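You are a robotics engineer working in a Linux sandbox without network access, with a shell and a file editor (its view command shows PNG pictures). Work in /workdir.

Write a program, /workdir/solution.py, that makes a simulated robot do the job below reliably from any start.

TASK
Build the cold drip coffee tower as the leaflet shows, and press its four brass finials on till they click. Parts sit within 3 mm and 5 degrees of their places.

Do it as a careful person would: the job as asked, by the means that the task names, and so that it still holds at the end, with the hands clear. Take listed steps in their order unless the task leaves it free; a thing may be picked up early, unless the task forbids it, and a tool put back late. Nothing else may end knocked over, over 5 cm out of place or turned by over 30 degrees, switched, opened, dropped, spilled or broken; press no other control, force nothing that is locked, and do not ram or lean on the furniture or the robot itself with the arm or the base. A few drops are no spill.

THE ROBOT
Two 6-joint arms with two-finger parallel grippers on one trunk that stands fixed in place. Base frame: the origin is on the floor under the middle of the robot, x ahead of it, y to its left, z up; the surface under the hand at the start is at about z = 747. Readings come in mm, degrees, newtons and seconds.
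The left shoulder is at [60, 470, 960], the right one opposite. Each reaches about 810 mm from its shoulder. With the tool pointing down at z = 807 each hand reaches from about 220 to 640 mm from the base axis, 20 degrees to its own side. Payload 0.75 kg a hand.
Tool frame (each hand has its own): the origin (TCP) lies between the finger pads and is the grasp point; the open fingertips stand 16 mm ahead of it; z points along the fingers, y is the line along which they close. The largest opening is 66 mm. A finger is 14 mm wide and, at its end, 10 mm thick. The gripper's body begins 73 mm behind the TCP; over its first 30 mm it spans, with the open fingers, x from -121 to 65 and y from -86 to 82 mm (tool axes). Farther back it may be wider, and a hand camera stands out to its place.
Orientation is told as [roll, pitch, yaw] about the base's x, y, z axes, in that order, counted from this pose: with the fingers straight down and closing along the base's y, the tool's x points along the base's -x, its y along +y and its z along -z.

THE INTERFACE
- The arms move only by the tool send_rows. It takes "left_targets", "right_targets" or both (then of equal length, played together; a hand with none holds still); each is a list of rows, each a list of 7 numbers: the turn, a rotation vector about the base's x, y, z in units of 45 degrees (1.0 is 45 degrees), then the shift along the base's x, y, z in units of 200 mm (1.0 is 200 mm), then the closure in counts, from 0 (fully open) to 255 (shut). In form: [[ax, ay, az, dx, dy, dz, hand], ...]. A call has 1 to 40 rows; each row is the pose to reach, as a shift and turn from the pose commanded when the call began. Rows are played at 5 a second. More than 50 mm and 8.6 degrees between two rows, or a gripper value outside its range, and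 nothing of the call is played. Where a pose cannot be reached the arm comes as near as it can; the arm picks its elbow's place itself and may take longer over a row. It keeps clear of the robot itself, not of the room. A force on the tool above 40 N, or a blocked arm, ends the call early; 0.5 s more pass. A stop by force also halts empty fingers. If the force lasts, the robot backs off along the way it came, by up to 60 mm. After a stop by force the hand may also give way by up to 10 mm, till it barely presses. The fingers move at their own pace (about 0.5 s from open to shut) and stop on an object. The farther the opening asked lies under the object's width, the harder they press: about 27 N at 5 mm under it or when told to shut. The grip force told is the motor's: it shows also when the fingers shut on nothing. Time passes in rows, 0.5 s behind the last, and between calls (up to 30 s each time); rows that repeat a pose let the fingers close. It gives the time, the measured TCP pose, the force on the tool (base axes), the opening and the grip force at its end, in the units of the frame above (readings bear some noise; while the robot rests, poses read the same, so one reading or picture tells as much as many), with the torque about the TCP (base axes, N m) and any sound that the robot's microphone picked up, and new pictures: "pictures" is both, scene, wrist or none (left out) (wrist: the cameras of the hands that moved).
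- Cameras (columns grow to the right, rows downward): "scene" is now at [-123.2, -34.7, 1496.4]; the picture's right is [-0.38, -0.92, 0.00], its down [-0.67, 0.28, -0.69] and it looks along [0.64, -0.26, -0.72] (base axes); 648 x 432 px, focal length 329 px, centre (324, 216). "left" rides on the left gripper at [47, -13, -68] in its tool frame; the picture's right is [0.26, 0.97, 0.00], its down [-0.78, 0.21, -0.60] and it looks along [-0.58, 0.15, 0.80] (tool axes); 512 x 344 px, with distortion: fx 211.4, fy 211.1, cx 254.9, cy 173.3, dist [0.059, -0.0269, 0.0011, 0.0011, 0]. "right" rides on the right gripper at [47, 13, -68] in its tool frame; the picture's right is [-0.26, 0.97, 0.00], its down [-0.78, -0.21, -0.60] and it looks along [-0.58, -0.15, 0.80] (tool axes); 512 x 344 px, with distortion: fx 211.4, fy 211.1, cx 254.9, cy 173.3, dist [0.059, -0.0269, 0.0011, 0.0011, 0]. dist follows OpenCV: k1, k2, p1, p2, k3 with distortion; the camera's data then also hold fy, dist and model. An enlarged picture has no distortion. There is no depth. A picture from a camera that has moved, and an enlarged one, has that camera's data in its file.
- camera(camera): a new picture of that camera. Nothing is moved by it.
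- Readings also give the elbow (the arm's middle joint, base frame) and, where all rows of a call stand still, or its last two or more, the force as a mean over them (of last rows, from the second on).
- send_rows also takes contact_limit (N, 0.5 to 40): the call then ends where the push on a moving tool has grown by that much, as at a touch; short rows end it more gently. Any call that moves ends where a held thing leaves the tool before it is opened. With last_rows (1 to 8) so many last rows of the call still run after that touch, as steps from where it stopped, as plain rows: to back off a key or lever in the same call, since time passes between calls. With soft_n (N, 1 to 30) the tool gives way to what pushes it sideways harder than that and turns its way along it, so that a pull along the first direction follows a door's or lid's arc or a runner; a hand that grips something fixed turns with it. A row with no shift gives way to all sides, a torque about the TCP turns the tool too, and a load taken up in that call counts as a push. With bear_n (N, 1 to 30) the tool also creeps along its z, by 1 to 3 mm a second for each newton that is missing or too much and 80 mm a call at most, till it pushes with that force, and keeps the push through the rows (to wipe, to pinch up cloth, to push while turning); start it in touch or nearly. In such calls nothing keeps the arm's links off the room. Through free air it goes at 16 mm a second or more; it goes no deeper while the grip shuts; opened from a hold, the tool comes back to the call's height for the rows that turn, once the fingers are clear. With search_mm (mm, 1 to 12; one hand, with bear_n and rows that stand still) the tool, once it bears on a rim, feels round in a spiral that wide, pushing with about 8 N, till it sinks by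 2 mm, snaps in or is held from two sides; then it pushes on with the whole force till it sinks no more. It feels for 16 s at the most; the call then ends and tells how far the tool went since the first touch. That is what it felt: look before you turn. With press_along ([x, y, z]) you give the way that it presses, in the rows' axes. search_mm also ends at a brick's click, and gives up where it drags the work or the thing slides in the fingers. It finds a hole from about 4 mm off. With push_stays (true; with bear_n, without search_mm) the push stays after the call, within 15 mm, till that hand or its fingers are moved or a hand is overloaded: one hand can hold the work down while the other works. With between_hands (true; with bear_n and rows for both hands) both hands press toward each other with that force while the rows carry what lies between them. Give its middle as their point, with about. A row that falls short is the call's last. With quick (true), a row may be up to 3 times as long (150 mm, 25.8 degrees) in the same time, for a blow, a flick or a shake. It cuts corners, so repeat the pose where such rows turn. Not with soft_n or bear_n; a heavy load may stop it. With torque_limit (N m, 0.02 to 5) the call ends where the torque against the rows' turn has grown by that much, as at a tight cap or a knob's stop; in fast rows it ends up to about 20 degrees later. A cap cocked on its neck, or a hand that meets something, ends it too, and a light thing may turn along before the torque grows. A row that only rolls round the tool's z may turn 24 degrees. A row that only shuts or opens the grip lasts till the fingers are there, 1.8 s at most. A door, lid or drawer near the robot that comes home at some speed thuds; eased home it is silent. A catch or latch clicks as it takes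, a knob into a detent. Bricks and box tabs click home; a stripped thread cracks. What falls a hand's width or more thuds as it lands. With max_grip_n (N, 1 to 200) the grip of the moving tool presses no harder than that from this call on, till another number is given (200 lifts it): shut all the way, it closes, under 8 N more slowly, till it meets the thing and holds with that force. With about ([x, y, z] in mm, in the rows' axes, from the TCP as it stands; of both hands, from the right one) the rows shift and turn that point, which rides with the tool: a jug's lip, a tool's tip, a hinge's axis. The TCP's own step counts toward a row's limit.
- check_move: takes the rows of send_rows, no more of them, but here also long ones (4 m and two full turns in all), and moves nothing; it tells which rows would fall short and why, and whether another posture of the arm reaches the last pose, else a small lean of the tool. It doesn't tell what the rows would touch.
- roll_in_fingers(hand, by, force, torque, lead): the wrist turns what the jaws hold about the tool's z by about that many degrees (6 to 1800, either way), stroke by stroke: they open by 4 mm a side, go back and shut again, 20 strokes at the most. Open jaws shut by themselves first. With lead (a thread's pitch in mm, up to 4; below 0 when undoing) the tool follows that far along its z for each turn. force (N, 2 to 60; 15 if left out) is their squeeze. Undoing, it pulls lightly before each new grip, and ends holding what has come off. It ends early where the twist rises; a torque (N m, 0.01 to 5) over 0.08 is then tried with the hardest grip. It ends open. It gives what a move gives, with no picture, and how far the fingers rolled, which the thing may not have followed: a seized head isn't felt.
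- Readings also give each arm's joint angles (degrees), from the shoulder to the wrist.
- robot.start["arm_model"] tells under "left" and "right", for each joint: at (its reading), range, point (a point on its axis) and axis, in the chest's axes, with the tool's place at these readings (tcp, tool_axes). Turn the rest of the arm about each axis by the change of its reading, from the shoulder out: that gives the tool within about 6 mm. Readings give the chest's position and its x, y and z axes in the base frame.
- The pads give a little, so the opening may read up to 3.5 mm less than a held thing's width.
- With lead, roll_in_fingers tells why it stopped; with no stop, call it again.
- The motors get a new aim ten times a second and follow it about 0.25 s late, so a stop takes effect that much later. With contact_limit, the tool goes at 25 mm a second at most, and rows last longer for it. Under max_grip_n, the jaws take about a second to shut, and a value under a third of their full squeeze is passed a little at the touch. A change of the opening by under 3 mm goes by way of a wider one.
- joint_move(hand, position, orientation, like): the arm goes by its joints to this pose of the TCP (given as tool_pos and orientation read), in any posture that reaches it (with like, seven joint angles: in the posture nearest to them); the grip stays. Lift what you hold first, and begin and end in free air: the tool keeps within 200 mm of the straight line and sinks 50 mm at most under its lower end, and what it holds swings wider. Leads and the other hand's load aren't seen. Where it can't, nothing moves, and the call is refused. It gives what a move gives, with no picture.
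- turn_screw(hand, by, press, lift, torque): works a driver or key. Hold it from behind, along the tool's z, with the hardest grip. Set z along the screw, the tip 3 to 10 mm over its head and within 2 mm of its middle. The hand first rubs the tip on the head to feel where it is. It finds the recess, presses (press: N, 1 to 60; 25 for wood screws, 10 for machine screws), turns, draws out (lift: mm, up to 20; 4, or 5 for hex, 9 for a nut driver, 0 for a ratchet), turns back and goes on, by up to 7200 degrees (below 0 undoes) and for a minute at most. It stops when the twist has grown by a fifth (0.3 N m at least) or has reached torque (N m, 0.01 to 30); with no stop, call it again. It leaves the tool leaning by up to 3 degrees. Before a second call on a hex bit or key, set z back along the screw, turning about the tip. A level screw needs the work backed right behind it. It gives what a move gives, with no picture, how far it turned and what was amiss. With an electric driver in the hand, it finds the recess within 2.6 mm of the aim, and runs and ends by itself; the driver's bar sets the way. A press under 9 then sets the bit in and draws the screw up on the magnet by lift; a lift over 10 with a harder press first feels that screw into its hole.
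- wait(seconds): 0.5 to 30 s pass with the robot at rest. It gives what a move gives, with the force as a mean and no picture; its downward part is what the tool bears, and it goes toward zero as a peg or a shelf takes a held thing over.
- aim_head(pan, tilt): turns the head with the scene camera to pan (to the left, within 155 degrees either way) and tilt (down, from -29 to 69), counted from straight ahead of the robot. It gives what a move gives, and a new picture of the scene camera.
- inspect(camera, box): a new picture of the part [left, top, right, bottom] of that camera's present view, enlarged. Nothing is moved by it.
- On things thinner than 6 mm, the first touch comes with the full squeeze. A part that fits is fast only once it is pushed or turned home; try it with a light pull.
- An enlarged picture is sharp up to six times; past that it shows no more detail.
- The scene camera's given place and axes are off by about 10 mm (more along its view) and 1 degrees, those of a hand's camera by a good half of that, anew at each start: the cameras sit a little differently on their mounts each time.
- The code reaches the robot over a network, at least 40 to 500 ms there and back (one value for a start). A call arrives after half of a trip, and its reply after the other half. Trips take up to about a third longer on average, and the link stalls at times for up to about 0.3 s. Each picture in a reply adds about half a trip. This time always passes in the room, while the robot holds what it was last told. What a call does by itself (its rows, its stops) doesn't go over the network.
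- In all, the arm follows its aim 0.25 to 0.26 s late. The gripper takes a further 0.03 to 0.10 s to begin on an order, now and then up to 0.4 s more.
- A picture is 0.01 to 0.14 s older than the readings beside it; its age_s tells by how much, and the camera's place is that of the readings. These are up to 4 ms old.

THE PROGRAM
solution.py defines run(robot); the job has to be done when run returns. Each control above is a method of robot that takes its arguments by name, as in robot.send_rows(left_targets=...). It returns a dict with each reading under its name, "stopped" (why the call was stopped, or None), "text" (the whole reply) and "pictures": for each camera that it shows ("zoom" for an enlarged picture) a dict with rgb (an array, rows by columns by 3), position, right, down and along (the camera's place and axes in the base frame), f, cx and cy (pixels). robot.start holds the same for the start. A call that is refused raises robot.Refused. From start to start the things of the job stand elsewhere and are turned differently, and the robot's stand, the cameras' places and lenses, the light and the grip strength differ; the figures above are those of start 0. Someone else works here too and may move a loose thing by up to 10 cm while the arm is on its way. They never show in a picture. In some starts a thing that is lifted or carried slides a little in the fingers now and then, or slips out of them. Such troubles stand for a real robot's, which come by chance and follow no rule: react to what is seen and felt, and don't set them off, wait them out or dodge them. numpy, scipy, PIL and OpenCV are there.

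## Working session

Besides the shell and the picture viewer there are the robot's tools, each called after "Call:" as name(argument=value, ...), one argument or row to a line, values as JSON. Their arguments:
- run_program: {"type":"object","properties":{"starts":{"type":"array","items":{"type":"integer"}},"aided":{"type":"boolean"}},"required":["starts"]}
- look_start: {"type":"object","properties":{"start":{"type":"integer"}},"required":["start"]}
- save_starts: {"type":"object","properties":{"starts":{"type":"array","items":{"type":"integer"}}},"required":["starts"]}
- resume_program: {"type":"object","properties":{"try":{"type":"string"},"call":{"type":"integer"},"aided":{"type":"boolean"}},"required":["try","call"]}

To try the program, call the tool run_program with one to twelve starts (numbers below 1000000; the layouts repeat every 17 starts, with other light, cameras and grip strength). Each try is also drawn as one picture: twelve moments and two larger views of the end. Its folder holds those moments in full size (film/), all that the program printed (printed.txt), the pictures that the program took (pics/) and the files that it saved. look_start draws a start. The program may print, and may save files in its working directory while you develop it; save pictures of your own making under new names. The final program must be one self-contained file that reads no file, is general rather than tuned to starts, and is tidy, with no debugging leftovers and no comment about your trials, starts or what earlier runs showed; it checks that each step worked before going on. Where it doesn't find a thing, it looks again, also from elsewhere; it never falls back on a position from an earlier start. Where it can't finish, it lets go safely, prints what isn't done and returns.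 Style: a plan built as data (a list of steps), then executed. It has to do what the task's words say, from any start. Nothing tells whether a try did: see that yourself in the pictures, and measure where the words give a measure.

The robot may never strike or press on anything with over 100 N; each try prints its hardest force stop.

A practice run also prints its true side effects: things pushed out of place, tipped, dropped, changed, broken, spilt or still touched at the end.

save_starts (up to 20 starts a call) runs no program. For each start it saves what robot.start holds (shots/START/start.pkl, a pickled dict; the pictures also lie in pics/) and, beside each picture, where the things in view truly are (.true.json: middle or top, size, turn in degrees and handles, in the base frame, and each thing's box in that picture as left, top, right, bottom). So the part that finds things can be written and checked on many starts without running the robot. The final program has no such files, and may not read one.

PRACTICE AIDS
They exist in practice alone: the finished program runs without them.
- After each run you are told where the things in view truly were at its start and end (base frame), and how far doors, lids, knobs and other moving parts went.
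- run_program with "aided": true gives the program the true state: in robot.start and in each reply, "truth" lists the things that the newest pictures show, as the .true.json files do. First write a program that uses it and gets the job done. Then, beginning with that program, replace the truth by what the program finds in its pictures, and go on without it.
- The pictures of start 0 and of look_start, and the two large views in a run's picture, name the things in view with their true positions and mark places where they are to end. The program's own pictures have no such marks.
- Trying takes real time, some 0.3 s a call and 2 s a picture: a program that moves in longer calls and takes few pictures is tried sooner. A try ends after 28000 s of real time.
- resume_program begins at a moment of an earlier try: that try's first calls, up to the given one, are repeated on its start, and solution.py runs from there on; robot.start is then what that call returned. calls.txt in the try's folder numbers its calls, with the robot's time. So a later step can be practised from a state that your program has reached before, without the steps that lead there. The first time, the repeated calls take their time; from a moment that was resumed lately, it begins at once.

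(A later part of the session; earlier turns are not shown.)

```bash
cd /workdir; cat src/60_world.py src/65_survey.py src/70_planner.py
```

```text
# ---------------------------------------------------------------- the robot in its room

HEAD_SPREAD = [10, 10, 15, 1.2, 1.2, 1.2]
MOUNT_SPREAD = [3.5, 3.5, 8, 0.5, 0.5, 0.5]
ON_TABLE = [25, 25, 0.3, 0.1, 0.1, 5]
IN_GROUP = [1.0, 1.0, 0.2, 0.4, 0.4, 1.5]
SEEN = 0.3
FOREARM_SHAPE = [Turned("black", (0, -15), (30, -15), (30, FOREARM + 30), (0, FOREARM + 30))]


def middle(thing):
    corners = np.vstack([solid.corners for solid in thing.solids])
    return carry(thing.pose(), (corners.min(0) + corners.max(0)) / 2)


def top_of(thing):
    return corners_of([Placed(thing.solids, thing.pose())])[:, 2].max()


class World:
    """The hands, the cameras and the things on the table, as far as they are known."""

    def __init__(self, robot):
        self.robot, self.belief, self.random = robot, Belief(), np.random.default_rng(0)
        self.hands = {name: Hand(name, self) for name in HANDS}
        self.lenses = {name: View(name, picture) for name, picture in robot.start["pictures"].items()}
        self.cameras = {name: Body(self.belief, inverse(hand.pose()) @ self.lenses[name].given, MOUNT_SPREAD, hand)
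                        for name, hand in self.hands.items()}
        self.cameras["scene"] = Body(self.belief, self.lenses["scene"].given, HEAD_SPREAD)
        self.things, self.missing, self.built, self.clicks = [], [], {}, 0

    def call(self, control, **arguments):
        try:
            reply = getattr(self.robot, control)(**arguments)
        except self.robot.Refused as refusal:
            raise Setback(f"{control} was refused: {refusal}") from None
        if "left_tool_pos" in reply:
            for hand in self.hands.values():
                hand.read(reply)
        self.clicks += "click" in reply["text"] or "snap" in reply["text"]
        return reply

    def all_of(self, kind):
        return [thing for thing in self.things if thing.kind == kind]

    def other(self, hand):
        return self.hands["left" if hand.name == "right" else "right"]

    def bodies(self):
        return [*self.things, *self.hands.values()]

    def scene(self, without=()):
        """All bodies but some, followed by the forearms."""
        placed = [Placed(body.solids, body.pose()) for body in self.bodies() if body not in without]
        for hand in self.hands.values():
            if hand not in without:
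                elbow, _, wrist = linkage(hand.name, hand.joints)[1][2:5]
                along = unit(elbow - wrist)
                across = unit(np.cross(Z, along))
                placed.append(Placed(FOREARM_SHAPE, pose(wrist, np.transpose([across, np.cross(along, across), along]))))
        return placed

    def aim_head(self, pan, tilt):
        picture = self.call("aim_head", pan=pan, tilt=tilt)["pictures"]["scene"]
        self.lenses["scene"] = View("scene", picture)
        self.cameras["scene"].local = self.lenses["scene"].given
        return picture

    def picture(self, camera, point=None, radius=0):
        """A new view; enlarged round a point, if one is given. None if that point is out of sight."""
        if point is None:
            return View(camera, self.call("camera", camera=camera)["pictures"][camera])
        lens, frame = self.lenses[camera], self.cameras[camera].pose()
        centre, depth = lens.project(frame, point), carry(inverse(frame), point)[2]
        if depth < 20 or not lens.shows(centre):
            return None
        half = np.clip(radius * lens.focal[1] / depth / lens.size[1], 1 / 12, 0.49) * lens.size
        centre = np.clip(centre, half, lens.size - half)
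        box = np.round(np.r_[centre - half, centre + half]).astype(int).tolist()
        return View(camera, self.call("inspect", camera=camera, box=box)["pictures"]["zoom"])

    def fit(self, view, body):
        """Learns from how a view shows a body. Gives the quality of the match, or None if it is hidden."""
        camera = self.cameras[view.camera]
        frame = camera.pose()
        if not view.shows(view.project(frame, middle(body)), -0.4 * view.size[0]):
            return None
        slopes = self.belief.slopes(body, camera)
        blur = np.hypot(0.1, 0.15 * length(body.pose()[:3, 3] - frame[:3, 3]) / view.focal[0])
        spread = slopes @ self.belief.covariance @ slopes.T + np.diag(np.square([blur] * 3 + [0.1] * 3))
        result = match(view, frame, self.scene(), self.bodies().index(body), spread, self.random)
        if result is None:
            return None
        if result[0] > SEEN:
            self.belief.learn(slopes, spread, *result[1:])
        return result[0]

    def look(self, camera, bodies, point=None, radius=0):
        """Takes a picture and fits some bodies to it, in their order. Gives the quality of each that is in sight."""
        view = self.picture(camera, point, radius)
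        qualities = {body: self.fit(view, body) for body in bodies} if view else {}
        return {body: quality for body, quality in qualities.items() if quality is not None}

    def near(self, point, radius):
        """The things round a point, the most telling ones first."""
        things = [thing for thing in self.things if thing.kind not in ("leaflet", "rails")
                  and length(middle(thing)[:2] - point[:2]) < radius]
        return sorted(things, key=lambda thing: -length(thing.solids[0].corners[:, :2]).max())

    def calibrate(self, hand):
        """Finds where a hand's camera sits, from its view of the fingers at several openings."""
        camera, shots = self.cameras[hand.name], []
        for opening in (8, 34, FULL_OPENING):
            hand.open_to(opening)
            shots.append((self.picture(hand.name), hand.opening))
        for blur, reach in ((3, 13), (1, 2.5)):
            span = np.linspace(-reach, reach, 15)
            offsets, frame = grid(span, span, 2 * span, [0], [0], [0]), camera.pose()
            merits = np.zeros(len(offsets))
            for view, opening in shots:
                outline = view.outlines(frame, [Placed(fingers(opening), hand.pose())], [0], 10)[0]
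                merits += view.agreement(outline, displaced(view, frame, frame, outline.points, -offsets), blur)
            self.belief.mean[camera.own[:3]] += offsets[merits.argmax(), :3]
        camera.put(camera.pose(), [1, 1, 2.5] + MOUNT_SPREAD[3:], hand)
        for view, hand.opening in shots:
            self.fit(view, hand)
# ---------------------------------------------------------------- the survey of the table

WORKPLACE = (230, 800, -660, 600)
HEAD_AIM = (-6, 49)
SQUARE, CROSSWISE, ROUND = range(0, 90, 10), range(-125, -54, 7), [0]

# What to look for: kind, number, the yaws that it may have, and where it may be.
KIT = [
    ("base", 1, SQUARE, WORKPLACE),
    ("stand", 1, CROSSWISE, WORKPLACE),
    ("rails", 1, CROSSWISE, WORKPLACE),
    ("rack", 1, CROSSWISE, WORKPLACE),
    ("carafe", 1, ROUND, WORKPLACE),
    ("chamber", 1, ROUND, WORKPLACE),
    ("lid", 1, ROUND, WORKPLACE),
    ("filter", 1, ROUND, WORKPLACE),
    ("finial", 4, ROUND, WORKPLACE),
    ("leaflet", 1, range(-120, -59, 5), (580, 820, -150, 450)),
]


def merit_needed(kind):
    """Finials have look-alikes among other brass ware, and the leaflet only matters as an obstacle."""
    return {"finial": 0.62, "leaflet": 0}.get(kind, 0.42)


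def panorama(world, pan, tilt):
    """A sharp view of the table from the head, put together from four enlargements."""
    overview = world.aim_head(pan, tilt)
    step, (x, y) = round(overview["f"] * 0.24), world.lenses["scene"].size // 2
    boxes = [[int(x + 3 * step * (i - 1)), int(y + 2 * step * (j - 1)), int(x + 3 * step * i), int(y + 2 * step * j)]
             for j in (0, 1) for i in (0, 1)]
    tiles = [world.call("inspect", camera="scene", box=box)["pictures"]["zoom"] for box in boxes]
    return View("scene", stitched(overview, tiles, boxes))


def enter(world, view, kind, place):
    """Adds a thing that was found, with those laid out on it, and fits them to the view."""
    things = [Thing(world.belief, kind, place, ON_TABLE)]
    things += [Thing(world.belief, name, pose(at), IN_GROUP, things[0]) for name, at in LAID_OUT.get(kind, [])]
    world.things += things
    for thing in things[1:] + things[:1]:
        if thing.kind not in ("leaflet", "rails"):
            world.fit(view, thing)


def survey(world):
    """Finds the whole kit, turning the head further for what does not show at first."""
    for pan, tilt in (HEAD_AIM, (15, 50), (-25, 50), (-6, 42)):
        view = panorama(world, pan, tilt)
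        for kind, count, yaws, area in KIT:
            missing = count - len(world.all_of(kind))
            if missing:
                group = [Placed(SHAPES[name], pose(at)) for name, at in [(kind, (0, 0, 0))] + LAID_OUT.get(kind, [])]
                finds = search(view, world.cameras["scene"].pose(), world.scene(), group, area, yaws, world.random,
                               8 + 3 * missing)
                for merit, place in finds[:missing]:
                    if merit > merit_needed(kind):
                        enter(world, view, kind, place)
        if all(len(world.all_of(kind)) == count for kind, count, _, _ in KIT):
            break
    if (pan, tilt) != HEAD_AIM:
        world.aim_head(*HEAD_AIM)


# ---------------------------------------------------------------- choosing grasps and paths

# A way to hold a part: its width there, the height on it that the fingertips reach down to, how far aside from
# its axis, how far ahead of the tool's point the fingers take it, and how little it is liked.
Grip = namedtuple("Grip", "width floor aside ahead cost")
GRIPS = {
    "carafe": [Grip(58, 20, 0, 6, 0), Grip(58, 30, 0, 8, 1), Grip(44, 56, 0, 12, 3)],
    "long pillar": [Grip(17, 68, 0, 6, 0), Grip(17, 81, 0, 8, 0.5), Grip(19, 97, 0, 11, 1.5), Grip(17, 60, 0, 12, 3)],
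    "short pillar": [Grip(17, 36, 0, 6, 0), Grip(17, 44, 0, 9, 0.5), Grip(19, 57, 0, 11, 1.5), Grip(17, 36, 0, 12, 3)],
    "plate": [Grip(42, floor, side, 7, cost) for side in (-42, 42) for floor, cost in ((-3, 0), (2, 2))],
    "chamber": [Grip(44, 60, 0, 9, 0), Grip(56, 46, 0, 11, 1.5)],
    "filter": [Grip(12.6, 39.5, 0, 12, 0)],
    "finial": [Grip(17.4, 3, 0, 11, 0), Grip(17.4, 5, 0, 13, 3)],
    "jar": [Grip(58, 68, 0, 6, 0), Grip(58, 77, 0, 8, 0.5)],
    "lid": [Grip(22, 15.5, 0, 11, 0)],
    "needle": [Grip(17, 93, 0, 9, 0), Grip(17, 95, 0, 12, 3)],
}
TILTS = [0, 10, 20, 28, 35, 41, 46, 50, 54, 58, 62, 67, 73, 79]
SPINS = [pose(turn=spin * Z) for spin in range(0, 360, 10)]
Stance = namedtuple("Stance", "cost frame joints jaw", defaults=[None] * 3)
Move = namedtuple("Move", "cost hand part grip grasp jaw seat", defaults=[None] * 6)


def skin(solids, step):
    """Points spread over some solids."""
    points = []
    for solid in solids:
        if isinstance(solid, Turned):
            points += [edge for edge, _ in solid.edges(1e3 * X, step)]
        else:
            points += [np.linspace(a, b, int(length(a - b) / step) + 2) for a, b in itertools.combinations(solid.corners, 2)]
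    points = np.vstack(points)
    return points[np.unique(np.round(points / step * 1.5), axis=0, return_index=True)[1]]


@functools.lru_cache(maxsize=None)
def gripper_skin(hand, opening):
    """Points on a gripper, and the room that each of them needs."""
    pads = grid((-7, 2, 10), (0, 10), (0, 8, 16)) + Y * opening / 2
    points = np.vstack([pads, pads * (1, -1, 1), skin(fingers(opening), 8), skin(housing(hand), 18)])
    return points, np.interp(points[:, 2], (-200, -66, -45, 0), (15, 4, 3, 0.7))


def room(points, scene, floor=TABLE):
    """How far each point is from the table and from all that stands in a scene, up to 60 mm."""
    gaps = np.minimum(points[:, 2] - floor, 60)
    for solids, frame in scene:
        local = carry(inverse(frame), points)
        low, high = local.min(0) - 60, local.max(0) + 60
        for solid in solids:
            least, most = solid.corners.min(0), solid.corners.max(0)
            if (least < high).all() and (most > low).all():
                near = ((local > least - 60) & (local < most + 60)).all(1)
                gaps[near] = np.minimum(gaps[near], solid.distance(local[near]))
    return gaps


def arm_points(hand, joints, points, needs):
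    """Where some points of the tool and the forearm are in a posture, with the room that they need."""
    elbow, _, wrist = linkage(hand.name, joints)[1][2:5]
    return np.vstack([carry(hand.pose(joints=joints), points), np.linspace(elbow, wrist, 8)]), np.r_[needs, [34] * 8]


def grasp_of(grip, tilt):
    """The tool's pose in the frame of a part that it holds."""
    grasp = pose((0, grip.aside, 0), attitude(0, tilt)) @ pose((-PAD_X, 0, -grip.ahead))
    return shifted(grasp, Z * (grip.floor - carry(grasp, fingers(0)[0].corners[:4])[:, 2].min()))


def strain(hand, joints):
    """How awkward a posture is: stretched out, twisted, or with a straight wrist."""
    if joints is None or (joints < JOINT_RANGE[:, 0]).any() or (joints > JOINT_RANGE[:, 1]).any():
        return np.inf
    bend, twist, pitch, roll = joints[2] - ELBOW_OFFSET, *np.abs(joints[3:])
    if pitch < 7:
        return np.inf
    return (24 / bend) ** 3 + (twist / 55) ** 4 + (16 / pitch) ** 3 + (roll / 120) ** 2 + np.exp((joints[1] - 67) / 2)


def within_reach(hand, tool, upright):
    """A quick test that the wrist is near enough to the shoulder; at upright parts the tool never faces backward."""
    wrist = tool[:3, 3] - WRIST_TO_TOOL * tool[:3, 2] - SHOULDERS[hand.name]
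    facing = wrist[:2] @ (tool[:2, 2] - tool[:2, 0]) if upright else -tool[2, 2] - 0.5
    return wrist @ wrist < 612 ** 2 and facing > 0


def stances(hand, kind, frame, grasp, rise):
    """The ways to have the tool at a part and to rise from there, over the part's like-looking turns."""
    found = []
    for spin in SPINS[::9 if kind == "plate" else 1]:
        spun = frame @ spin
        if not within_reach(hand, spun @ grasp, frame[2, 2] > 0.9):
            continue
        joints = hand.joints_at(spun @ grasp)
        if strain(hand, joints) < np.inf:
            raised = hand.joints_at(shifted(spun @ grasp, rise * Z))
            if strain(hand, raised) < np.inf and raised[4] * joints[4] > 0:
                found.append(Stance(0.7 * strain(hand, joints) + 0.3 * strain(hand, raised), spun, joints))
    return sorted(found, key=lambda stance: stance.cost)


def roomiest(hand, options, grip, scene, bound=np.inf):
    """The best of some stances, with the opening for it, counting how near the gripper comes to anything."""
    best = Stance(bound)
    for gap, dislike in ((16, 0), (7, 1.5), (4, 3)):
        jaw = min(grip.width + gap, FULL_OPENING)
        points, needs = gripper_skin(hand.name, jaw)
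        tips = np.r_[points[:, 2] > -20, [False] * 8]
        for stance in options:
            if stance.cost + dislike < best.cost:
                places, needed = arm_points(hand, stance.joints, points, needs)
                spare = room(places, scene) - needed
                cost = stance.cost + dislike + 2 * np.exp(-spare[tips].min() / 2) + 6 * np.exp(-spare[~tips].min() / 6)
                if spare.min() > 0 and cost < best.cost:
                    best = stance._replace(cost=cost, jaw=jaw)
    return best


def plan_move(world, parts, seats):
    """The best hand, part and grasp for taking one of some parts to the seat that is farthest for that hand."""
    options, scene = [], world.scene(world.hands.values())
    kind = parts[0].kind
    for hand in world.hands.values():
        seat = max(seats, key=lambda seat: length(seat.pose()[:3, 3] - SHOULDERS[hand.name]))
        release = shifted(seat.pose(), seat.fall * Z)
        for grip, tilt in itertools.product(GRIPS[kind], TILTS):
            grasp = grasp_of(grip, tilt)
            puts = stances(hand, kind, release, grasp, seat.entry - seat.fall + 20)
            for part in parts if puts else ():
                picks = stances(hand, kind, part.pose(), grasp, 60)
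                if picks:
                    liking = grip.cost + ((tilt - 20) / 35) ** 2
                    options.append((liking, picks, puts, Move(np.inf, hand, part, grip, grasp, None, seat)))
    best = Move(np.inf)
    for liking, picks, puts, move in sorted(options, key=lambda option: option[0] + option[1][0].cost + option[2][0].cost):
        pick = roomiest(move.hand, picks, move.grip, scene, best.cost - liking - puts[0].cost)
        if pick.frame is not None:
            after = world.scene([*world.hands.values(), move.part]) + [Placed(move.part.solids, move.seat.pose())]
            put = roomiest(move.hand, puts, move.grip, after, best.cost - liking - pick.cost)
            if put.frame is not None:
                grasp = inverse(move.part.pose()) @ pick.frame @ move.grasp
                best = move._replace(cost=liking + pick.cost + put.cost, grasp=grasp, jaw=pick.jaw)
    return best if best.hand else None


def raised_to(hand, joints, level):
    """A posture with the tool lifted to a level, drawn toward the shoulder as far as that needs."""
    tool = hand.pose(joints=joints)
    inward = unit((SHOULDERS[hand.name] - tool[:3, 3]) * (1, 1, 0))
    for back in range(0, 200, 10):
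        raised = hand.joints_at(shifted(tool, Z * max(level - tool[2, 3], 0) + inward * back))
        if raised is not None and raised[2] > JOINT_RANGE[2, 0] + 2 and raised[4] < JOINT_RANGE[4, 1]:
            return raised
    return joints


def route(world, hand, goal):
    """Postures that lead to a goal, only as high as is needed to pass everything with room to spare."""
    points, needs = gripper_skin(hand.name, round(hand.opening))
    if hand.held:
        load = carry(inverse(hand.pose()) @ hand.held.pose(), skin(hand.held.solids, 12))
        points, needs = np.vstack([points, load]), np.r_[needs, np.zeros(len(load))]
    scene, best = world.scene([hand, hand.held]), (-np.inf, None)
    for level in (0, 880, 930, 980, 1030, 1080, 1140, 1200):
        corners = [hand.joints, raised_to(hand, hand.joints, level), raised_to(hand, goal, level), goal]
        path = [hand.joints]
        for start, end in zip(corners, corners[1:]):
            step = difference(linkage(hand.name, end)[0], linkage(hand.name, start)[0])
            count = max(length(step[:3]) / 30, length(step[3:]) / 7, np.abs(end - start).max() / 8)
            path += list(np.linspace(start, end, int(count + 0.95) + 1)[1:])
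        places, needed = zip(*(arm_points(hand, joints, points, needs) for joints in path))
        spare = (room(np.vstack(places), scene).reshape(len(path), -1) - needed)[:, :-8].min(1)
        spare = np.minimum(spare, (np.array(places)[..., 2].min(1) - TABLE - 50) / 2)
        tools = np.array(places)[:, 0]
        wanted = np.minimum(spare[0] + 0.4 * length((tools - tools[0])[:, :2]), spare[-1] + 0.4 * length((tools - tools[-1])[:, :2]))
        best = max(best, ((spare - np.minimum(wanted, 22)).min(), path[1:] or [goal]), key=lambda option: option[0])
        if best[0] > -1.5:
            break
    before = best[1][-2] if len(best[1]) > 1 else hand.joints
    return best[1][:-1] + [before + share * (goal - before) for share in (0.55, 0.85, 1)]


def rise(hand, by, free=True):
    """Takes the tool up, straight if it can."""
    hand.glide(hand.pose(joints=raised_to(hand, hand.joints, hand.pose()[2, 3] + by)), 40, free)


def travel(world, hand, tool):
    """Takes the tool through free air to a pose, gently if it holds something."""
    hand.follow(route(world, hand, hand.reach(tool)), 18 if hand.held else 45)
```

```bash
cd /workdir; cat src/75_looking.py src/80_steps.py
```

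```text
# ---------------------------------------------------------------- looking, and looking again

# How far from upright a part leans when it has fallen over.
FALLEN = {"carafe": [90], "long pillar": [89.5], "short pillar": [89], "chamber": [78, 90], "filter": [105.5],
          "finial": [90], "jar": [90], "needle": [86.5]}
STANDING, LYING = [5, 5, 0.3, 0.1, 0.1, 3], [4, 4, 4, 4, 4, 0]


def parking(hand):
    return pose((230, 1.06 * SHOULDERS[hand.name][1], 1030), TOOL_DOWN)


def watching(world, hand, height):
    """A pose of an idle hand in which its camera has a side view of the tower at a height."""
    tower = world.all_of("base")[0].pose()[:3, 3]
    outward = unit((SHOULDERS[hand.name] - tower) * (1, 1, 0))
    return pose([*(tower + 300 * outward)[:2], max(height + 110, 950)], attitude(bearing(-outward), 42))


def stand_by(world, hand, height, work=None):
    """Has an idle hand watch the tower, or parks it if the other is there or is to work there, at a pose."""
    def body(of, joints):
        return arm_points(of, joints, *gripper_skin(of.name, FULL_OPENING))

    busy, tool = world.other(hand), watching(world, hand, height)
    postures = [busy.joints]
    if work is not None:
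        postures += [busy.reach(work), raised_to(busy, busy.reach(work), work[2, 3] + 100)]
    mine, needs = body(hand, joints_for(hand.name, tool))
    for theirs, their_needs in (body(busy, joints) for joints in postures):
        if (cdist(mine, theirs) - needs[:, None] - their_needs).min() < 45:
            tool = parking(hand)
    if length(tool[:3, 3] - hand.pose()[:3, 3]) > 40:
        hand.follow(route(world, hand, joints_for(hand.name, tool)), 45)
    if hand.closure:
        hand.open_to(FULL_OPENING)


def look_round(world, hand, point, radius=200):
    """A wide look from a hand, which teaches both where its arm is and where the things are."""
    return world.look(hand.name, [hand, *world.near(point, radius)])


def look_closely(world, hand, part, point):
    """Looks at a part and what is round a point, through the cameras of both hands and the head."""
    bodies = [thing for thing in world.near(point, 130) if thing is not part] + [part]
    centre = (middle(part) + point) / 2
    radius = 35 + length(corners_of([Placed(part.solids, part.pose())]) - centre).max()
    views = [world.look(camera, bodies, centre, radius) for camera in (world.other(hand).name, "scene")]
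    views.append(world.look(hand.name, bodies))
    return {body: max(seen.get(body, -1) for seen in views) for body in bodies if any(body in seen for seen in views)}


def learn_arms(world):
    """Looks at the kit from a few postures of each arm, since the joints' readings are off by degrees."""
    base = world.all_of("base")[0]
    for hand in world.hands.values():
        stand_by(world, hand, TABLE)
        world.calibrate(hand)
        world.look(hand.name, [base])
        for swing, tilt in ((0, 28), (25, 8), (-25, 40)):
            tool = hand.pose()
            heading = bearing(base.pose()[:3, 3] - SHOULDERS[hand.name])
            travel(world, hand, pose(tool[:3, 3], attitude(heading + swing, tilt)))
            look_round(world, hand, base.pose()[:3, 3], 330)
    world.belief.freeze(world.hands["right"].own[[0, 6, 7]])


def outlooks(world, point):
    """Views of the table from one place after another, each with the area in it that is worth searching."""
    def around(reach):
        return np.clip(np.repeat(point[:2], 2) + reach * np.array([-1, 1, -1, 1]), (220, 260, -800, -760), (780, 820, 760, 800))

    hands = sorted(world.hands.values(), key=lambda hand: length(hand.pose()[:3, 3] - point))
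    yield world.picture(hands[0].name), around(125)
    for hand in hands:
        travel(world, hand, parking(hand))
    yield world.picture("scene", point, 150), around(150)
    yield panorama(world, *HEAD_AIM), around(350)
    for hand in hands:
        outward = unit((point - SHOULDERS[hand.name]) * (1, 1, 0))
        tools = [pose(point - back * outward + 290 * Z, attitude(bearing(outward), 10)) for back in range(40, 300, 40)]
        for tool in [tool for tool in tools if strain(hand, hand.joints_at(tool)) < 2][:1]:
            travel(world, hand, tool)
            yield world.picture(hand.name), around(220)
            travel(world, hand, parking(hand))


def rests(thing):
    """The poses in which a thing may stand or lie, with its middle over the origin of the table."""
    levels = {0} | {at[2] for parts in LAID_OUT.values() for kind, at in parts if kind == thing.kind}
    poses = [pose(level * Z) for level in levels]
    for lean in FALLEN.get(thing.kind, []):
        points = carry(pose(turn=lean * Y), skin(thing.solids, 3))
        poses.append(pose((-(points[:, 0].min() + points[:, 0].max()) / 2, 0, -points[:, 2].min()), lean * Y))
    return poses


def find_again(world, thing):
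    """Searches the table for a thing that was moved or has fallen, and for what stands on it."""
    family = [thing] + [other for other in world.things if other.parent is thing]
    for view, area in outlooks(world, np.r_[middle(thing)[:2], TABLE]):
        scene, finds = world.scene(family), []
        for rest in rests(thing) if view else ():
            group = [Placed(member.solids, rest @ inverse(thing.pose()) @ member.pose()) for member in family]
            yaws = ROUND if isinstance(thing.solids[0], Turned) and lean_of(rest) < 1 else range(0, 360, 12)
            finds += [Find(merit, place @ rest) for merit, place in
                      search(view, world.cameras[view.camera].pose(), scene, group, area, yaws, world.random)]
        finds = [find for find in finds if room(carry(find.pose, skin(thing.solids, 8)), scene).min() > -5]
        merit, place = max(finds, key=lambda find: find.merit, default=(0, None))
        if merit > merit_needed(thing.kind):
            thing.put(place, STANDING if lean_of(place) < 1 else LYING)
            if (world.fit(view, thing) or 0) > SEEN:
                return
    raise Setback(f"the {thing.kind} can't be found")


def find_missing(world):
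    while world.missing:
        find_again(world, world.missing[0])
        world.missing.pop(0)


# ---------------------------------------------------------------- picking and placing

# A place for a part: what it then rides with, a function that tells its pose, how far the part slides in, how far
# above its rest it is let go because the fingers can't follow, and whether it must click.
Seat = namedtuple("Seat", "carrier pose entry fall clicks", defaults=[0, False])
NUDGED = np.array([1.0, 1.0, 0, 0, 0, 0.5])
SHAKEN = [0.3, 0.3, 0.05, 0.12, 0.12, 0.2]
RELEASED = np.array([2.0, 2.0, 2.0, 2.0, 2.0, 1.5])
SEATED = [0.8, 0.8, 0.3, 0.5, 0.5, 0.8]
SECOND_GUESSES = [(0, 0, 0), (0, 0, 0), (1.5, 0, 0), (-1.5, 0, 0), (0, 1.5, 0), (0, -1.5, 0)]
HOME = 2.5


def seat_at(frame, entry=0, carrier=None):
    local = inverse(carrier.pose()) @ frame if carrier else frame
    return Seat(carrier, lambda: carrier.pose() @ local if carrier else local, entry)


def misplacement(part, seat):
    """How far a part is from its seat: aside, above, and by how many degrees."""
    gap = inverse(seat.pose()) @ part.pose()
    yaw = abs((bearing(gap[:, 0]) + 45) % 90 - 45) if part.kind == "plate" else 0
    return length((part.pose() - seat.pose())[:2, 3]), (part.pose() - seat.pose())[2, 3], max(lean_of(gap), yaw)


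def centring(seat):
    """A shift within a seat's play that leads toward the place which the base sets, lest small offsets add up."""
    if seat.carrier is None or seat.carrier.kind != "base":
        return np.zeros(3)
    base = seat.carrier.pose()
    offsets = np.array([(0, 0), *PINS]) - carry(inverse(base), seat.pose()[:3, 3])[:2]
    offset = base[:3, :2] @ min(offsets, key=length) * (1, 1, 0)
    return unit(offset) * min(1.3 * length(offset), 2.0)


def miss(world, thing):
    world.missing.append(thing)
    raise Setback(f"the {thing.kind} is not where it was")


def unsettle(world, holder):
    """A holder and what stands on it may have shifted within their play."""
    if holder:
        holder.loosen(holder.pose(), NUDGED * (0.3 if holder.kind == "base" else 1))
        for thing in world.things:
            if thing.parent is holder:
                thing.loosen(thing.pose(), SHAKEN)


def pick(world, move):
    """Comes down over a part under the eye of the hand's camera, grips it and lifts it."""
    hand, part, holder = move.hand, move.part, move.part.parent

    def goal(above=0.0):
        return shifted(part.pose() @ move.grasp, above * Z)

    def confirm(qualities):
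        if qualities.get(part, 0) < SEEN:
            part.loosen(part.pose(), [3, 3, 0.3, 1, 1, 1])
            if world.look(hand.name, [part]).get(part, 0) < SEEN:
                miss(world, holder if qualities.get(holder, 1) < SEEN / 2 else part)

    hand.open_to(move.jaw)
    clear = top_of(part) - goal()[2, 3] + 20
    travel(world, hand, hand.pose(joints=raised_to(hand, hand.reach(goal(clear)), goal(clear + 25)[2, 3])))
    confirm(look_round(world, hand, middle(part)))
    hand.settle(goal(clear), across=1.0, upward=4)
    confirm(world.look(hand.name, [hand, part]))
    hand.settle(goal(clear), across=1.0, upward=4)
    hand.glide(goal(4))
    world.look(hand.name, [hand, part])
    hand.settle(goal(), across=0.8, upward=0.8, tries=4)
    hand.relax()
    hand.close_on(move.grip.width)
    if abs(hand.opening - move.grip.width + 1.5) > 5:
        hand.open_to(move.jaw)
        part.loosen(part.pose(), 2 * NUDGED)
        raise Setback(f"the fingers missed the right place on the {part.kind}")
    hand.take(part, move.grip)
    rise(hand, 60, False)
    unsettle(world, holder)
    hand.doubt_hold(0.5)
    world.look(hand.name, [part])


def press_home(world, hand, clicks):
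    """Presses a held part down ever harder, till there is a click."""
    for force in (1, 3, 5, 7, 9, 11):
        if world.clicks == clicks and hand.force[2] < 30:
            hand.press(force, hand.held.pose()[:3, 3])
    return world.clicks > clicks


def insert(world, hand, seat, spin):
    """Lines a held part up over its seat and lowers it; where it lands on a rim, it is lifted and tried again."""
    part, clicks, hover = hand.held, world.clicks, seat.fall or 3

    def goal(above, aside=(0, 0, 0)):
        return shifted(seat.pose() @ spin, above * Z + aside) @ inverse(part.pose()) @ hand.pose()

    def foot():
        return carry(inverse(hand.pose()), part.pose()[:3, 3])

    def height():
        return misplacement(part, seat)[1]

    def look(doubt):
        hand.doubt_hold(doubt)
        return look_closely(world, hand, part, seat.pose()[:3, 3])

    watched = seat.pose()[2, 3] + seat.entry
    stand_by(world, world.other(hand), watched, goal(seat.fall))
    travel(world, hand, goal(seat.entry + 20))
    stand_by(world, world.other(hand), watched, goal(seat.fall))
    qualities = look(1.5)
    if qualities.get(part, 0) < SEEN and look(4).get(part, 0) < SEEN:
        raise Setback(f"the {part.kind} can't be seen in the fingers")
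    landmarks = [quality for thing, quality in qualities.items() if seat.carrier in (thing, thing.parent)]
    if seat.carrier and max(landmarks, default=1) < SEEN:
        miss(world, seat.carrier)
    for aside in SECOND_GUESSES:
        hand.settle(goal(seat.entry + 8), foot(), 1.0, 3.0)
        look(0.2)
        hand.settle(goal(seat.entry + 3.5, aside), foot(), 0.5, 2.0)
        if not seat.clicks:
            hand.glide(goal(hover, aside), 15 + seat.entry / 4, False)
            if height() < (hover + seat.entry) / 2 + 1:
                aside = centring(seat)
                hand.settle(goal(hover, aside), foot(), 0.6, 1.5, 3, False)
        for depth in () if seat.fall else (2, 6, 8):
            if height() > 1 and world.clicks == clicks:
                hand.glide(goal(-depth, aside), 20, False)
        if seat.clicks and height() < seat.entry - 3 and press_home(world, hand, clicks):
            return
        unsettle(world, seat.carrier)
        look(0.7)
        if height() < HOME + 1.3 * seat.fall and not seat.clicks:
            return
        hand.relax()
        rise(hand, seat.entry + 12 - height(), False)
    raise Setback(f"the {part.kind} won't go in")


def sits_right(world, hand, part, seat):
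    """Looks at a part that was let go: None if it is not seen in its seat, else whether it is home and level."""
    if look_closely(world, hand, part, middle(part)).get(part, 0) < SEEN:
        return None
    aside, above, lean = misplacement(part, seat)
    return not seat.carrier or (aside < 3 and above < HOME and (lean < 4 or seat.clicks))


def place(world, hand, seat):
    """Sets a held part into a seat, lets go, and checks how it sits."""
    part, release = hand.held, shifted(seat.pose(), seat.fall * Z)
    options = stances(hand, part.kind, release, inverse(part.pose()) @ hand.pose(), seat.entry - seat.fall + 20)
    if not options:
        raise Setback(f"the {part.kind} lies badly in the fingers")
    scene = world.scene([*world.hands.values(), part]) + [Placed(part.solids, seat.pose())]
    stance = roomiest(hand, options, hand.grip, scene)
    spin = inverse(release) @ (options[0] if stance.frame is None else stance).frame
    insert(world, hand, seat, spin)
    if not seat.fall:
        hand.relax()
    hand.open_to(hand.grip.width + 5 if seat.fall or stance.frame is None else stance.jaw)
    hand.held = None
    part.put(seat.pose() @ spin, RELEASED, seat.carrier)
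    rise(hand, top_of(part) - hand.pose()[2, 3] + 40 + seat.fall)
    unsettle(world, seat.carrier)
    if not sits_right(world, hand, part, seat):
        stand_by(world, hand, top_of(part))
        part.put(seat.pose() @ spin, 2 * RELEASED, seat.carrier)
        verdict = sits_right(world, hand, part, seat)
        if verdict is None:
            miss(world, part)
        if not verdict:
            raise Setback(f"the {part.kind} does not sit right")
    if seat.carrier:
        part.assume(seat.pose() @ spin, SEATED)


def recover(world):
    """After a setback: lets things come to rest, notes what has slipped out, and gives the hands room."""
    world.call("wait", seconds=2)
    for hand in world.hands.values():
        if hand.held and hand.opening < 3:
            print(f"The {hand.held.kind} has slipped out.")
            hand.held.put(hand.held.pose(), ON_TABLE)
            world.missing.append(hand.held)
            hand.held = None
        points = carry(hand.pose(), gripper_skin(hand.name, round(hand.opening))[0])
        if room(points, world.scene([*world.hands.values(), hand.held, *world.missing])).min() < 20:
            rise(hand, 45, False)


def transfer(world, move):
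    """Picks a part up and sets it into its seat; if that fails twice, it goes back where it was."""
    hand, part = move.hand, move.part
    home = seat_at(part.pose(), move.seat.entry if part.parent else 0, part.parent)
    stand_by(world, world.other(hand), move.seat.pose()[2, 3] + move.seat.entry, part.pose() @ move.grasp)
    pick(world, move)
    for seat in (move.seat, move.seat, home):
        try:
            find_missing(world)
            place(world, hand, seat)
            return seat is move.seat
        except Setback as setback:
            if not hand.held or hand.opening < 3 or seat is home:
                raise
            print(f"Setback: {setback}.")
            recover(world)


def free_spots(world, part):
    """Handy spots of the table for a part, best first: with room round them, and neither at it nor at the tower."""
    tower = world.all_of("base")[0].pose()[:3, 3]
    spots = grid(range(300, 480, 20), tower[1] + np.arange(-320, 321, 20), [TABLE])
    radius = length(part.solids[0].corners[0, :2]) / 2
    free = room(spots + 8 * Z, world.scene([*world.hands.values(), part]), 0) - radius
    way = length(spots - part.pose()[:3, 3])
    costs = way / 10 - free + 100 * (length(spots - tower) < 170) + 100 * (way < 60)
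    return [spots[spot] for spot in np.argsort(costs) if free[spot] > 25]


def move_closer(world, part):
    """Stands a part on a free spot, for a better grasp from there."""
    moves = (plan_move(world, [part], [seat_at(pose(spot))]) for spot in free_spots(world, part)[:24:3])
    move = next(filter(None, moves), None)
    if move is None:
        raise Setback(f"no way was found to grasp the {part.kind}")
    return transfer(world, move)


def put_down(world, hand):
    """Lowers what a hand can't get rid of otherwise onto a free spot, without looking, and lets go there."""
    part = hand.held
    if part is None:
        return
    options = (stances(hand, part.kind, pose(spot), inverse(part.pose()) @ hand.pose(), 50) for spot in free_spots(world, part))
    for stance, *_ in itertools.islice(filter(None, options), 1):
        tool = hand.pose(joints=stance.joints)
        travel(world, hand, shifted(tool, 40 * Z))
        hand.glide(shifted(tool, -2 * Z), 20, False)
        hand.relax()
        hand.open_to(FULL_OPENING)
        hand.held = None
        part.put(stance.frame, STANDING)
        rise(hand, top_of(part) - tool[2, 3] + 40)
```

```bash
cd /workdir; cat src/90_plan.py; cat dbg.py drop.py; cat /tmp/snap.py; cat ov.py
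```

```text
# ---------------------------------------------------------------- the plan

# A step of the leaflet: its part, the earlier step whose parts carry it, the points on each of those where it rests,
# and how far below such a point the part's own foot lies; the rest is as for a seat. A plate lies across all supports.
Step = namedtuple("Step", "name part on points sink entry fall clicks", defaults=[0, False])
PLAN = [
    Step("carafe", "carafe", "base", [(0, 0, BASE_TOP)], sink=0, entry=4),
    Step("long pillars", "long pillar", "base", [(*at, BASE_TOP) for at in PINS], sink=0, entry=15.2),
    Step("lower plate", "plate", "long pillars", [(0, 0, LONG)], sink=0, entry=25.5),
    Step("coffee chamber", "chamber", "lower plate", [(0, 0, PLATE)], sink=44.5, entry=44.5),
    Step("filter", "filter", "coffee chamber", [(0, 0, 21.6)], sink=0, entry=52.4, fall=18),
    Step("short pillars", "short pillar", "long pillars", [(0, 0, LONG + PLATE)], sink=0, entry=15.5),
    Step("upper plate", "plate", "short pillars", [(0, 0, SHORT)], sink=0, entry=18.5),
    Step("finials", "finial", "short pillars", [(0, 0, SHORT + PLATE)], sink=0, entry=8.5, clicks=True),
    Step("water jar", "jar", "upper plate", [(0, 0, PLATE)], sink=32, entry=32),
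    Step("lid", "lid", "water jar", [(0, 0, 92)], sink=7, entry=7),
    Step("needle", "needle", "lid", [(0, 0, 26)], sink=91.4, entry=91.4),
]
SPARE_TRIES = 5


def seat_across(base, supports, point, step):
    def locate():
        points = np.array([carry(support.pose(), point) for support in supports])
        spokes = (points - points.mean(0)) @ base.pose()[:3, :3] @ (1, 1j, 0)
        yaw = np.angle(-(spokes ** 4).sum(), deg=True) / 4 if len(points) > 1 else 0
        return pose(points.mean(0) - step.sink * Z, base.pose()[:3, :3] @ rotation(yaw * Z))

    return Seat(base, locate, step.entry, step.fall, step.clicks)


def free_seats(world, step):
    supports, done = world.built[step.on], world.built.setdefault(step.name, [])
    groups = [supports] if step.part == "plate" else [[support] for support in supports]
    seats = [seat_across(world.built["base"][0], group, point, step) for group in groups for point in step.points]
    return [seat for seat in seats if all(misplacement(part, seat)[0] > 20 for part in done)]


def loose_parts(world, step):
    return [part for part in world.all_of(step.part) if not any(part in done for done in world.built.values())]


def shut_in(world):
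    """Rehearses the plan in thought, and tells which small parts it would find no good grasp for when they are due."""
    trial, blocked = copy.deepcopy(world, {id(world.robot): None}), []
    for step in PLAN:
        while (parts := loose_parts(trial, step)) and (seats := free_seats(trial, step)):
            part, seat = parts[0], seats[0]
            if step.part in ("chamber", "filter", "finial", "lid"):
                move = plan_move(trial, parts, seats)
                part, seat = (move.part, move.seat) if move else (part, seat)
                if not move or move.cost > 10:
                    blocked.append(world.things[trial.things.index(part)])
            part.put(seat.pose(), SEATED, seat.carrier)
            trial.built[step.name].append(part)
    return blocked


def bring(world, step):
    """Takes one more part of a step toward its seat. Tells whether that completes the step."""
    parts, seats = loose_parts(world, step), free_seats(world, step)
    if not seats:
        return True
    if not parts:
        survey(world)
        raise Setback(f"a {step.part} was not found")
    for part, seat in itertools.product(parts, seats):
        if length(part.pose()[:3, 3] - seat.pose()[:3, 3]) < 30:
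            parts, seats = [part], [seat]
    moves = (plan_move(world, parts, choice) for choice in [seats] + [[seat] for seat in seats[:-1]])
    move = next(filter(None, moves), None)
    if move is None:
        move_closer(world, parts[0])
    elif transfer(world, move):
        world.built[step.name].append(move.part)
    return not free_seats(world, step)


def persist(world, tries, action, *arguments):
    """Repeats an action till it tells that it is done, recovering from setbacks."""
    for _ in range(tries):
        try:
            find_missing(world)
            if action(world, *arguments):
                return
        except Setback as setback:
            print(f"Setback: {setback}.")
            with contextlib.suppress(Setback):
                recover(world)
            for hand in world.hands.values():
                put_down(world, hand)
    raise Setback("there were too many setbacks")


def prepare(world):
    """Gets the arms out of the picture, finds the kit, and moves parts away that the tower would shut in."""
    for hand in world.hands.values():
        hand.glide(shifted(hand.pose(), Z * max(10, 1010 - hand.pose()[2, 3])), 150, False)
        hand.jump(joints_for(hand.name, parking(hand)))
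    survey(world)
    world.built["base"] = world.all_of("base")
    if not world.built["base"]:
        raise Setback("the tower's base was not found")
    learn_arms(world)
    for part in shut_in(world):
        with contextlib.suppress(Setback):
            persist(world, 3, move_closer, part)


def run(robot):
    cv2.setNumThreads(1)
    world, to_do = World(robot), list(PLAN)
    try:
        prepare(world)
        while to_do:
            persist(world, len(free_seats(world, to_do[0])) + SPARE_TRIES, bring, to_do[0])
            to_do.pop(0)
        print("The tower is built.")
    except Setback as setback:
        print(f"Giving up, as {setback}. Not done: {', '.join(step.name for step in to_do)}.")
    for hand in world.hands.values():
        with contextlib.suppress(Setback):
            put_down(world, hand)
            travel(world, hand, parking(hand))

# ================= development logging =================
import os, time, pickle, traceback
np.set_printoptions(precision=1, suppress=True, linewidth=200)
os.makedirs('ov', exist_ok=True)
_LOG = open('log.txt', 'w'); _S = dict(n=0, k=0, t=0, w=None, fits=[])
def L(*a): print(*a, file=_LOG, flush=True)
_call = World.call
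def call(self, control, **k):
    _S['w'] = self
    try: r = _call(self, control, **k)
    except Setback as e: L('REFUSED', e); raise
    _S['n'] += 1; _S['t'] = r.get('t', _S['t'])
    if 'left_tool_pos' in r:
        hs = [h for h in HANDS if h + '_targets' in k or k.get('hand') == h]
        extra = [l for l in r['text'].split('\n') if not l.startswith(('t:', 'left', 'right', 'chest', 'head', 'truth'))]
        L(f"#{_S['n']} t{_S['t']:.0f} {control[:4]}", *[f"{h[0]} x{len(k.get(h + '_targets', []))} p{self.hands[h].pose()[:3, 3]} F{self.hands[h].force} g{self.hands[h].opening} {r[h + '_grasp_force']}" for h in hs], r['stopped'] or '', str(extra)[:200] if extra else '')
    if r.get('truth'): _S['truth'] = r['truth']
    return r
World.call = call
_D = []
_send = Hand.send
def send(self, commands, *a, **o):
    q0 = self.joints.copy(); t0 = _S['t']; c0 = self.command.copy()
    r = _send(self, commands, *a, **o)
    _D.append(dict(n=_S['n'], hand=self.name, q0=q0, q=self.joints.copy(), c0=c0, cs=np.array(commands), t=_S['t'], F=self.force, T=r[self.name + '_ft_torque'], held=self.held and self.held.kind, path=_S.pop('path', None), free=_S.pop('free', None), ways=self.ways.copy(), sag=self.sag.copy()))
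    return r
Hand.send = send
_follow = Hand.follow
def follow(self, path, stride=FINE_STRIDE, free=True):
    _S['path'], _S['free'] = np.array(path), free
    return _follow(self, path, stride, free)
Hand.follow = follow
_fit = World.fit
def fit(self, view, body):
    before = inverse(self.cameras[view.camera].pose()) @ body.pose()
    q = _fit(self, view, body)
    if q is not None:
        d = inverse(before) @ inverse(self.cameras[view.camera].pose()) @ body.pose()
        _S['fits'].append((body, q, length(d[:3, 3]), length(turn_of(d))))
    return q
World.fit = fit
_picture = World.picture
def _flush(self):
    v = _S.pop('view', None)
    if v is not None and _S['fits']:
        k = 2 if v.size[0] < 700 else 1
        im = cv2.resize(v.rgb[:, :, ::-1].clip(0, 255).astype(np.uint8), None, fx=k, fy=k, interpolation=cv2.INTER_CUBIC)
        B = self.bodies(); fr = self.cameras[v.camera].pose()
        for o in v.outlines(fr, self.scene(), [B.index(f[0]) for f in _S['fits'] if f[0] in B], 8).values():
            off, wt = v.edge_offsets(o, 2)
            for p, a, b in zip(o.pixels, off, wt): cv2.circle(im, tuple(int(x) for x in ((p + .5) * k - .5) * 16), 22, (0, 255, 0) if b > .3 and abs(a) < 1 else (0, 0, 255), -1, cv2.LINE_AA, 4)
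        cv2.imwrite(f"ov/{_S['vn']:04d}_{v.camera}.jpg", im, [1, 88])
        L(f"  [{_S['vn']}] {v.camera} f{v.focal[0]:.0f}:", ' '.join(f"{getattr(b, 'kind', 'hand')[:5].strip()} {q:.2f}/{d:.1f}/{a:.1f}" for b, q, d, a in _S['fits']))
    _S['fits'] = []
def picture(self, *a):
    _flush(self); v = _picture(self, *a)
    if v is not None: _S['view'], _S['vn'] = v, _S['n']
    return v
World.picture = picture
_look = World.look
def look(self, *a):
    r = _look(self, *a); _flush(self); return r
World.look = look
def _wrap(name, info=lambda *a: ''):
    f = globals()[name]
    def g(*a, **k):
        L(f">> {name} {info(*a)} (cpu {time.process_time():.0f})")
        try: return f(*a, **k)
        except Setback as e: L('!! Setback in', name, e); raise
    globals()[name] = g
import sys, types, io, resource
class _P(pickle.Pickler):
    def persistent_id(self, o):
        if o is _S['w'].robot: return 'robot'
        if isinstance(o, type) and globals().get(o.__name__) is o and o.__module__ == __name__: return 'class ' + o.__name__
    def reducer_override(self, o):
        if type(o).__module__ == __name__ and not isinstance(o, (type, tuple)):
            d = dict(o.__dict__)
            if isinstance(o, View): d['rgb'] = None; d['blurred'] = {}
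            return (object.__new__, (type(o),), d)
        return NotImplemented
def _snap(w):
    _P(open(f"state_{_S['n']:04d}.pkl", 'wb')).dump(w); return ''
def _load(path, robot):
    class U(pickle.Unpickler):
        def persistent_load(self, p): return robot if p == 'robot' else globals()[p[6:]]
    w = U(open(path, 'rb')).load()
    for t in w.things: t.solids = SHAPES[t.kind]
    return w
def RESUME(path):
    global prepare
    def prepare(world):
        w = _load('/workdir/runs/' + path, world.robot); world.__dict__ = w.__dict__; _S['w'] = world; _S['n'] = int(path[-8:-4])
        for h in world.hands.values(): h.world = world
_wrap('bring', lambda w, s: s.name + _snap(w))
_wrap('find_again', lambda w, t: t.kind + _snap(w))
_wrap('move_closer', lambda w, t: t.kind + _snap(w))
_wrap('pick', lambda w, m: f"{m.part.kind} {m.hand.name} tilt {180 - lean_of(m.grasp):.0f} h {m.grip.floor} jaw {m.jaw} cost {m.cost:.1f} at {m.part.pose()[:3, 3]}")
_wrap('place', lambda w, h, s: _S.update(seat=s) or f"{h.held.kind} seat {s.pose()[:3, 3]}")
_las = look_closely
def look_closely(world, hand, part, point):
    r = _las(world, hand, part, point); p = part.pose()
    L(f"  == {'held' if hand.held else 'FREE'} {part.kind} q{r.get(part, -1):.2f} part-seat {(p - _S['seat'].pose())[:3, 3]} lean {lean_of(p):.1f} corr {world.belief.mean[part.own]}"); return r
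_search = search
def search(*a):
    r = _search(*a); L('  search', a[0].camera, ' '.join(f'{f.merit:.2f}{f.pose[:2, 3].round()}' for f in r[:5])); return r
_run = run
def run(robot):
    try: _run(robot)
    except Exception as e: print(traceback.format_exc()[-400:] if not isinstance(e, Setback) else f'END {e}'); L(traceback.format_exc())
    w = _S['w']; _snap(w); pickle.dump(_D, open('moves.pkl', 'wb')); print('calls', _S['n'], 't', _S['t'], 'cpu', round(time.process_time()), 'MB', resource.getrusage(0).ru_maxrss // 1024)
    for h in w.hands.values(): L(h.name, 'offsets', w.belief.mean[h.own[:9]], 'sag', h.sag.round(2).tolist(), h.friction.round(2).tolist())

# ---- practice only: lets go of some parts on purpose, to exercise the recovery
_START = int(os.getcwd().split('start')[-1].split('_')[0]) if 'start' in os.getcwd() else 0
_rng = np.random.default_rng(_START); _armed = {}; _dropped = set()
DROP = globals().get('DROP', lambda kind: 0.25 if _START % 2 else 0)
_take = Hand.take
def take(self, part, grip):
    _take(self, part, grip)
    if id(part) not in _dropped and _rng.random() < DROP(part.kind): _dropped.add(id(part)); _armed[self.name] = _rng.integers(1, 3)
Hand.take = take
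_play = Hand.play
def play(self, steps, **o):
    if self.held and _armed.get(self.name, 0) > 0 and len(steps) > 6:
        _armed[self.name] -= 1
        if _armed[self.name] == 0:
            k = int(_rng.integers(4, min(len(steps) - 2, 12))); steps = steps[:k + 2]
            c = int(max(0, 255 * (1 - (self.opening + 10) / 66)))
            rows = [[*(s[3:] / 45).tolist(), *(s[:3] / 200).tolist(), 255 if i < k - 1 else c] for i, s in enumerate(steps)]
            self.world.call('send_rows', **{self.name + '_targets': rows}); self.command = moved(self.command, steps[-1])
            _play(self, [np.zeros(6)] * 5); print('TEST DROP', self.held.kind, self.held.pose()[:3, 3].round())
            raise Setback('test drop')
    return _play(self, steps, **o)
Hand.play = play
import sys; _argv=sys.argv[:]; sys.argv=sys.argv[:1]
exec(open('/workdir/dev.py').read())
def load(path):
    class U(pickle.Unpickler):
        def persistent_load(self, p): return None if p == 'robot' else globals()[p[6:]]
    w = U(open(path, 'rb')).load()
    for t in w.things: t.solids = SHAPES[t.kind]
    return w
def last(run): return load(sorted(glob.glob(f'/workdir/runs/{run}/state_*.pkl'))[-1])
import sys,glob,cv2,numpy as np
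d=sys.argv[1]; ims=[]; W=int(sys.argv[2])
for n in sys.argv[3:]:
    f=glob.glob(f'runs/{d}/ov/{int(n):04d}_*')[0]; im=cv2.imread(f); im=cv2.resize(im,(W,W*2//3),interpolation=cv2.INTER_AREA); cv2.putText(im,f.split('/')[-1][:-4],(4,16),0,.55,(0,255,255),2); ims.append(im)
c=max(1,1320//W)
while len(ims)%c: ims.append(ims[0]*0)
cv2.imwrite('pics/ov.jpg',np.vstack([np.hstack(ims[i:i+c]) for i in range(0,len(ims),c)]),[1,90])
```

```bash
cd /workdir; ls runs | tail -14; grep -n -E "^>> |!!" runs/023_start114/log.txt | tail -45
```

```text
022_start108
022_start109
023_start110
023_start111
023_start112
023_start113
023_start114
023_start115
023_start116
023_start117
023_start118
023_start119
023_start121
023_start142
444:>> bring short pillars (cpu 147)
445:>> pick short pillar right tilt 35 h 44 jaw 33 cost 3.0 at [ 601.5 -205.4  757.1] (cpu 151)
460:>> place short pillar seat [470.8  57.7 882.5] (cpu 152)
492:>> bring short pillars (cpu 157)
493:>> pick short pillar right tilt 28 h 36 jaw 33 cost 1.7 at [ 618.8 -159.1  757.3] (cpu 160)
509:>> place short pillar seat [374.5  56.8 882.1] (cpu 161)
543:>> bring short pillars (cpu 168)
544:>> pick short pillar right tilt 20 h 36 jaw 33 cost 2.0 at [ 583.1 -252.7  757.2] (cpu 171)
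558:>> place short pillar seat [472.1 -38.5 882.8] (cpu 172)
585:>> bring short pillars (cpu 178)
586:>> pick short pillar right tilt 10 h 44 jaw 33 cost 1.9 at [ 565.8 -298.4  757.3] (cpu 181)
600:>> place short pillar seat [375.3 -39.6 882.5] (cpu 182)
630:>> bring upper plate (cpu 189)
633:>> pick plate left tilt 10 h -3 jaw 58 cost 1.3 at [588.9 196.5 761. ] (cpu 190)
647:>> place plate seat [423.3   9.1 948.8] (cpu 190)
676:>> bring finials (cpu 198)
677:>> pick finial left tilt 41 h 3 jaw 33.4 cost 3.6 at [285.8 304.  747. ] (cpu 201)
701:!! Setback in pick the fingers missed the right place on the finial
702:!! Setback in bring the fingers missed the right place on the finial
704:>> bring finials (cpu 202)
705:>> pick finial left tilt 41 h 3 jaw 33.4 cost 3.8 at [285.8 303.9 746.6] (cpu 205)
729:!! Setback in pick the fingers missed the right place on the finial
730:!! Setback in bring the fingers missed the right place on the finial
732:>> bring finials (cpu 206)
733:>> pick finial left tilt 41 h 3 jaw 33.4 cost 3.9 at [285.2 303.9 746.4] (cpu 209)
757:!! Setback in pick the fingers missed the right place on the finial
758:!! Setback in bring the fingers missed the right place on the finial
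760:>> bring finials (cpu 209)
761:>> pick finial left tilt 41 h 3 jaw 33.4 cost 3.9 at [302.6 209.1 747. ] (cpu 213)
765:!! Setback in pick the finial is not where it was
766:!! Setback in bring the finial is not where it was
768:>> find_again finial (cpu 214)
771:>> bring finials (cpu 223)
774:!! Setback in bring something is in the way of the left arm
776:>> bring finials (cpu 227)
779:!! Setback in bring something is in the way of the left arm
781:>> bring finials (cpu 230)
784:>> pick finial right tilt 35 h 3 jaw 33.4 cost 3.7 at [298.8 137.3 747.1] (cpu 234)
801:>> place finial seat [471.1  56.8 959.1] (cpu 235)
841:!! Setback in place the right arm can't reach that far
844:>> place finial seat [472.   57.9 959. ] (cpu 242)
845:!! Setback in place the finial lies badly in the fingers
847:>> place finial seat [298.8 137.3 747.1] (cpu 242)
851:!! Setback in place something is in the way of the left arm
852:!! Setback in bring something is in the way of the left arm
```

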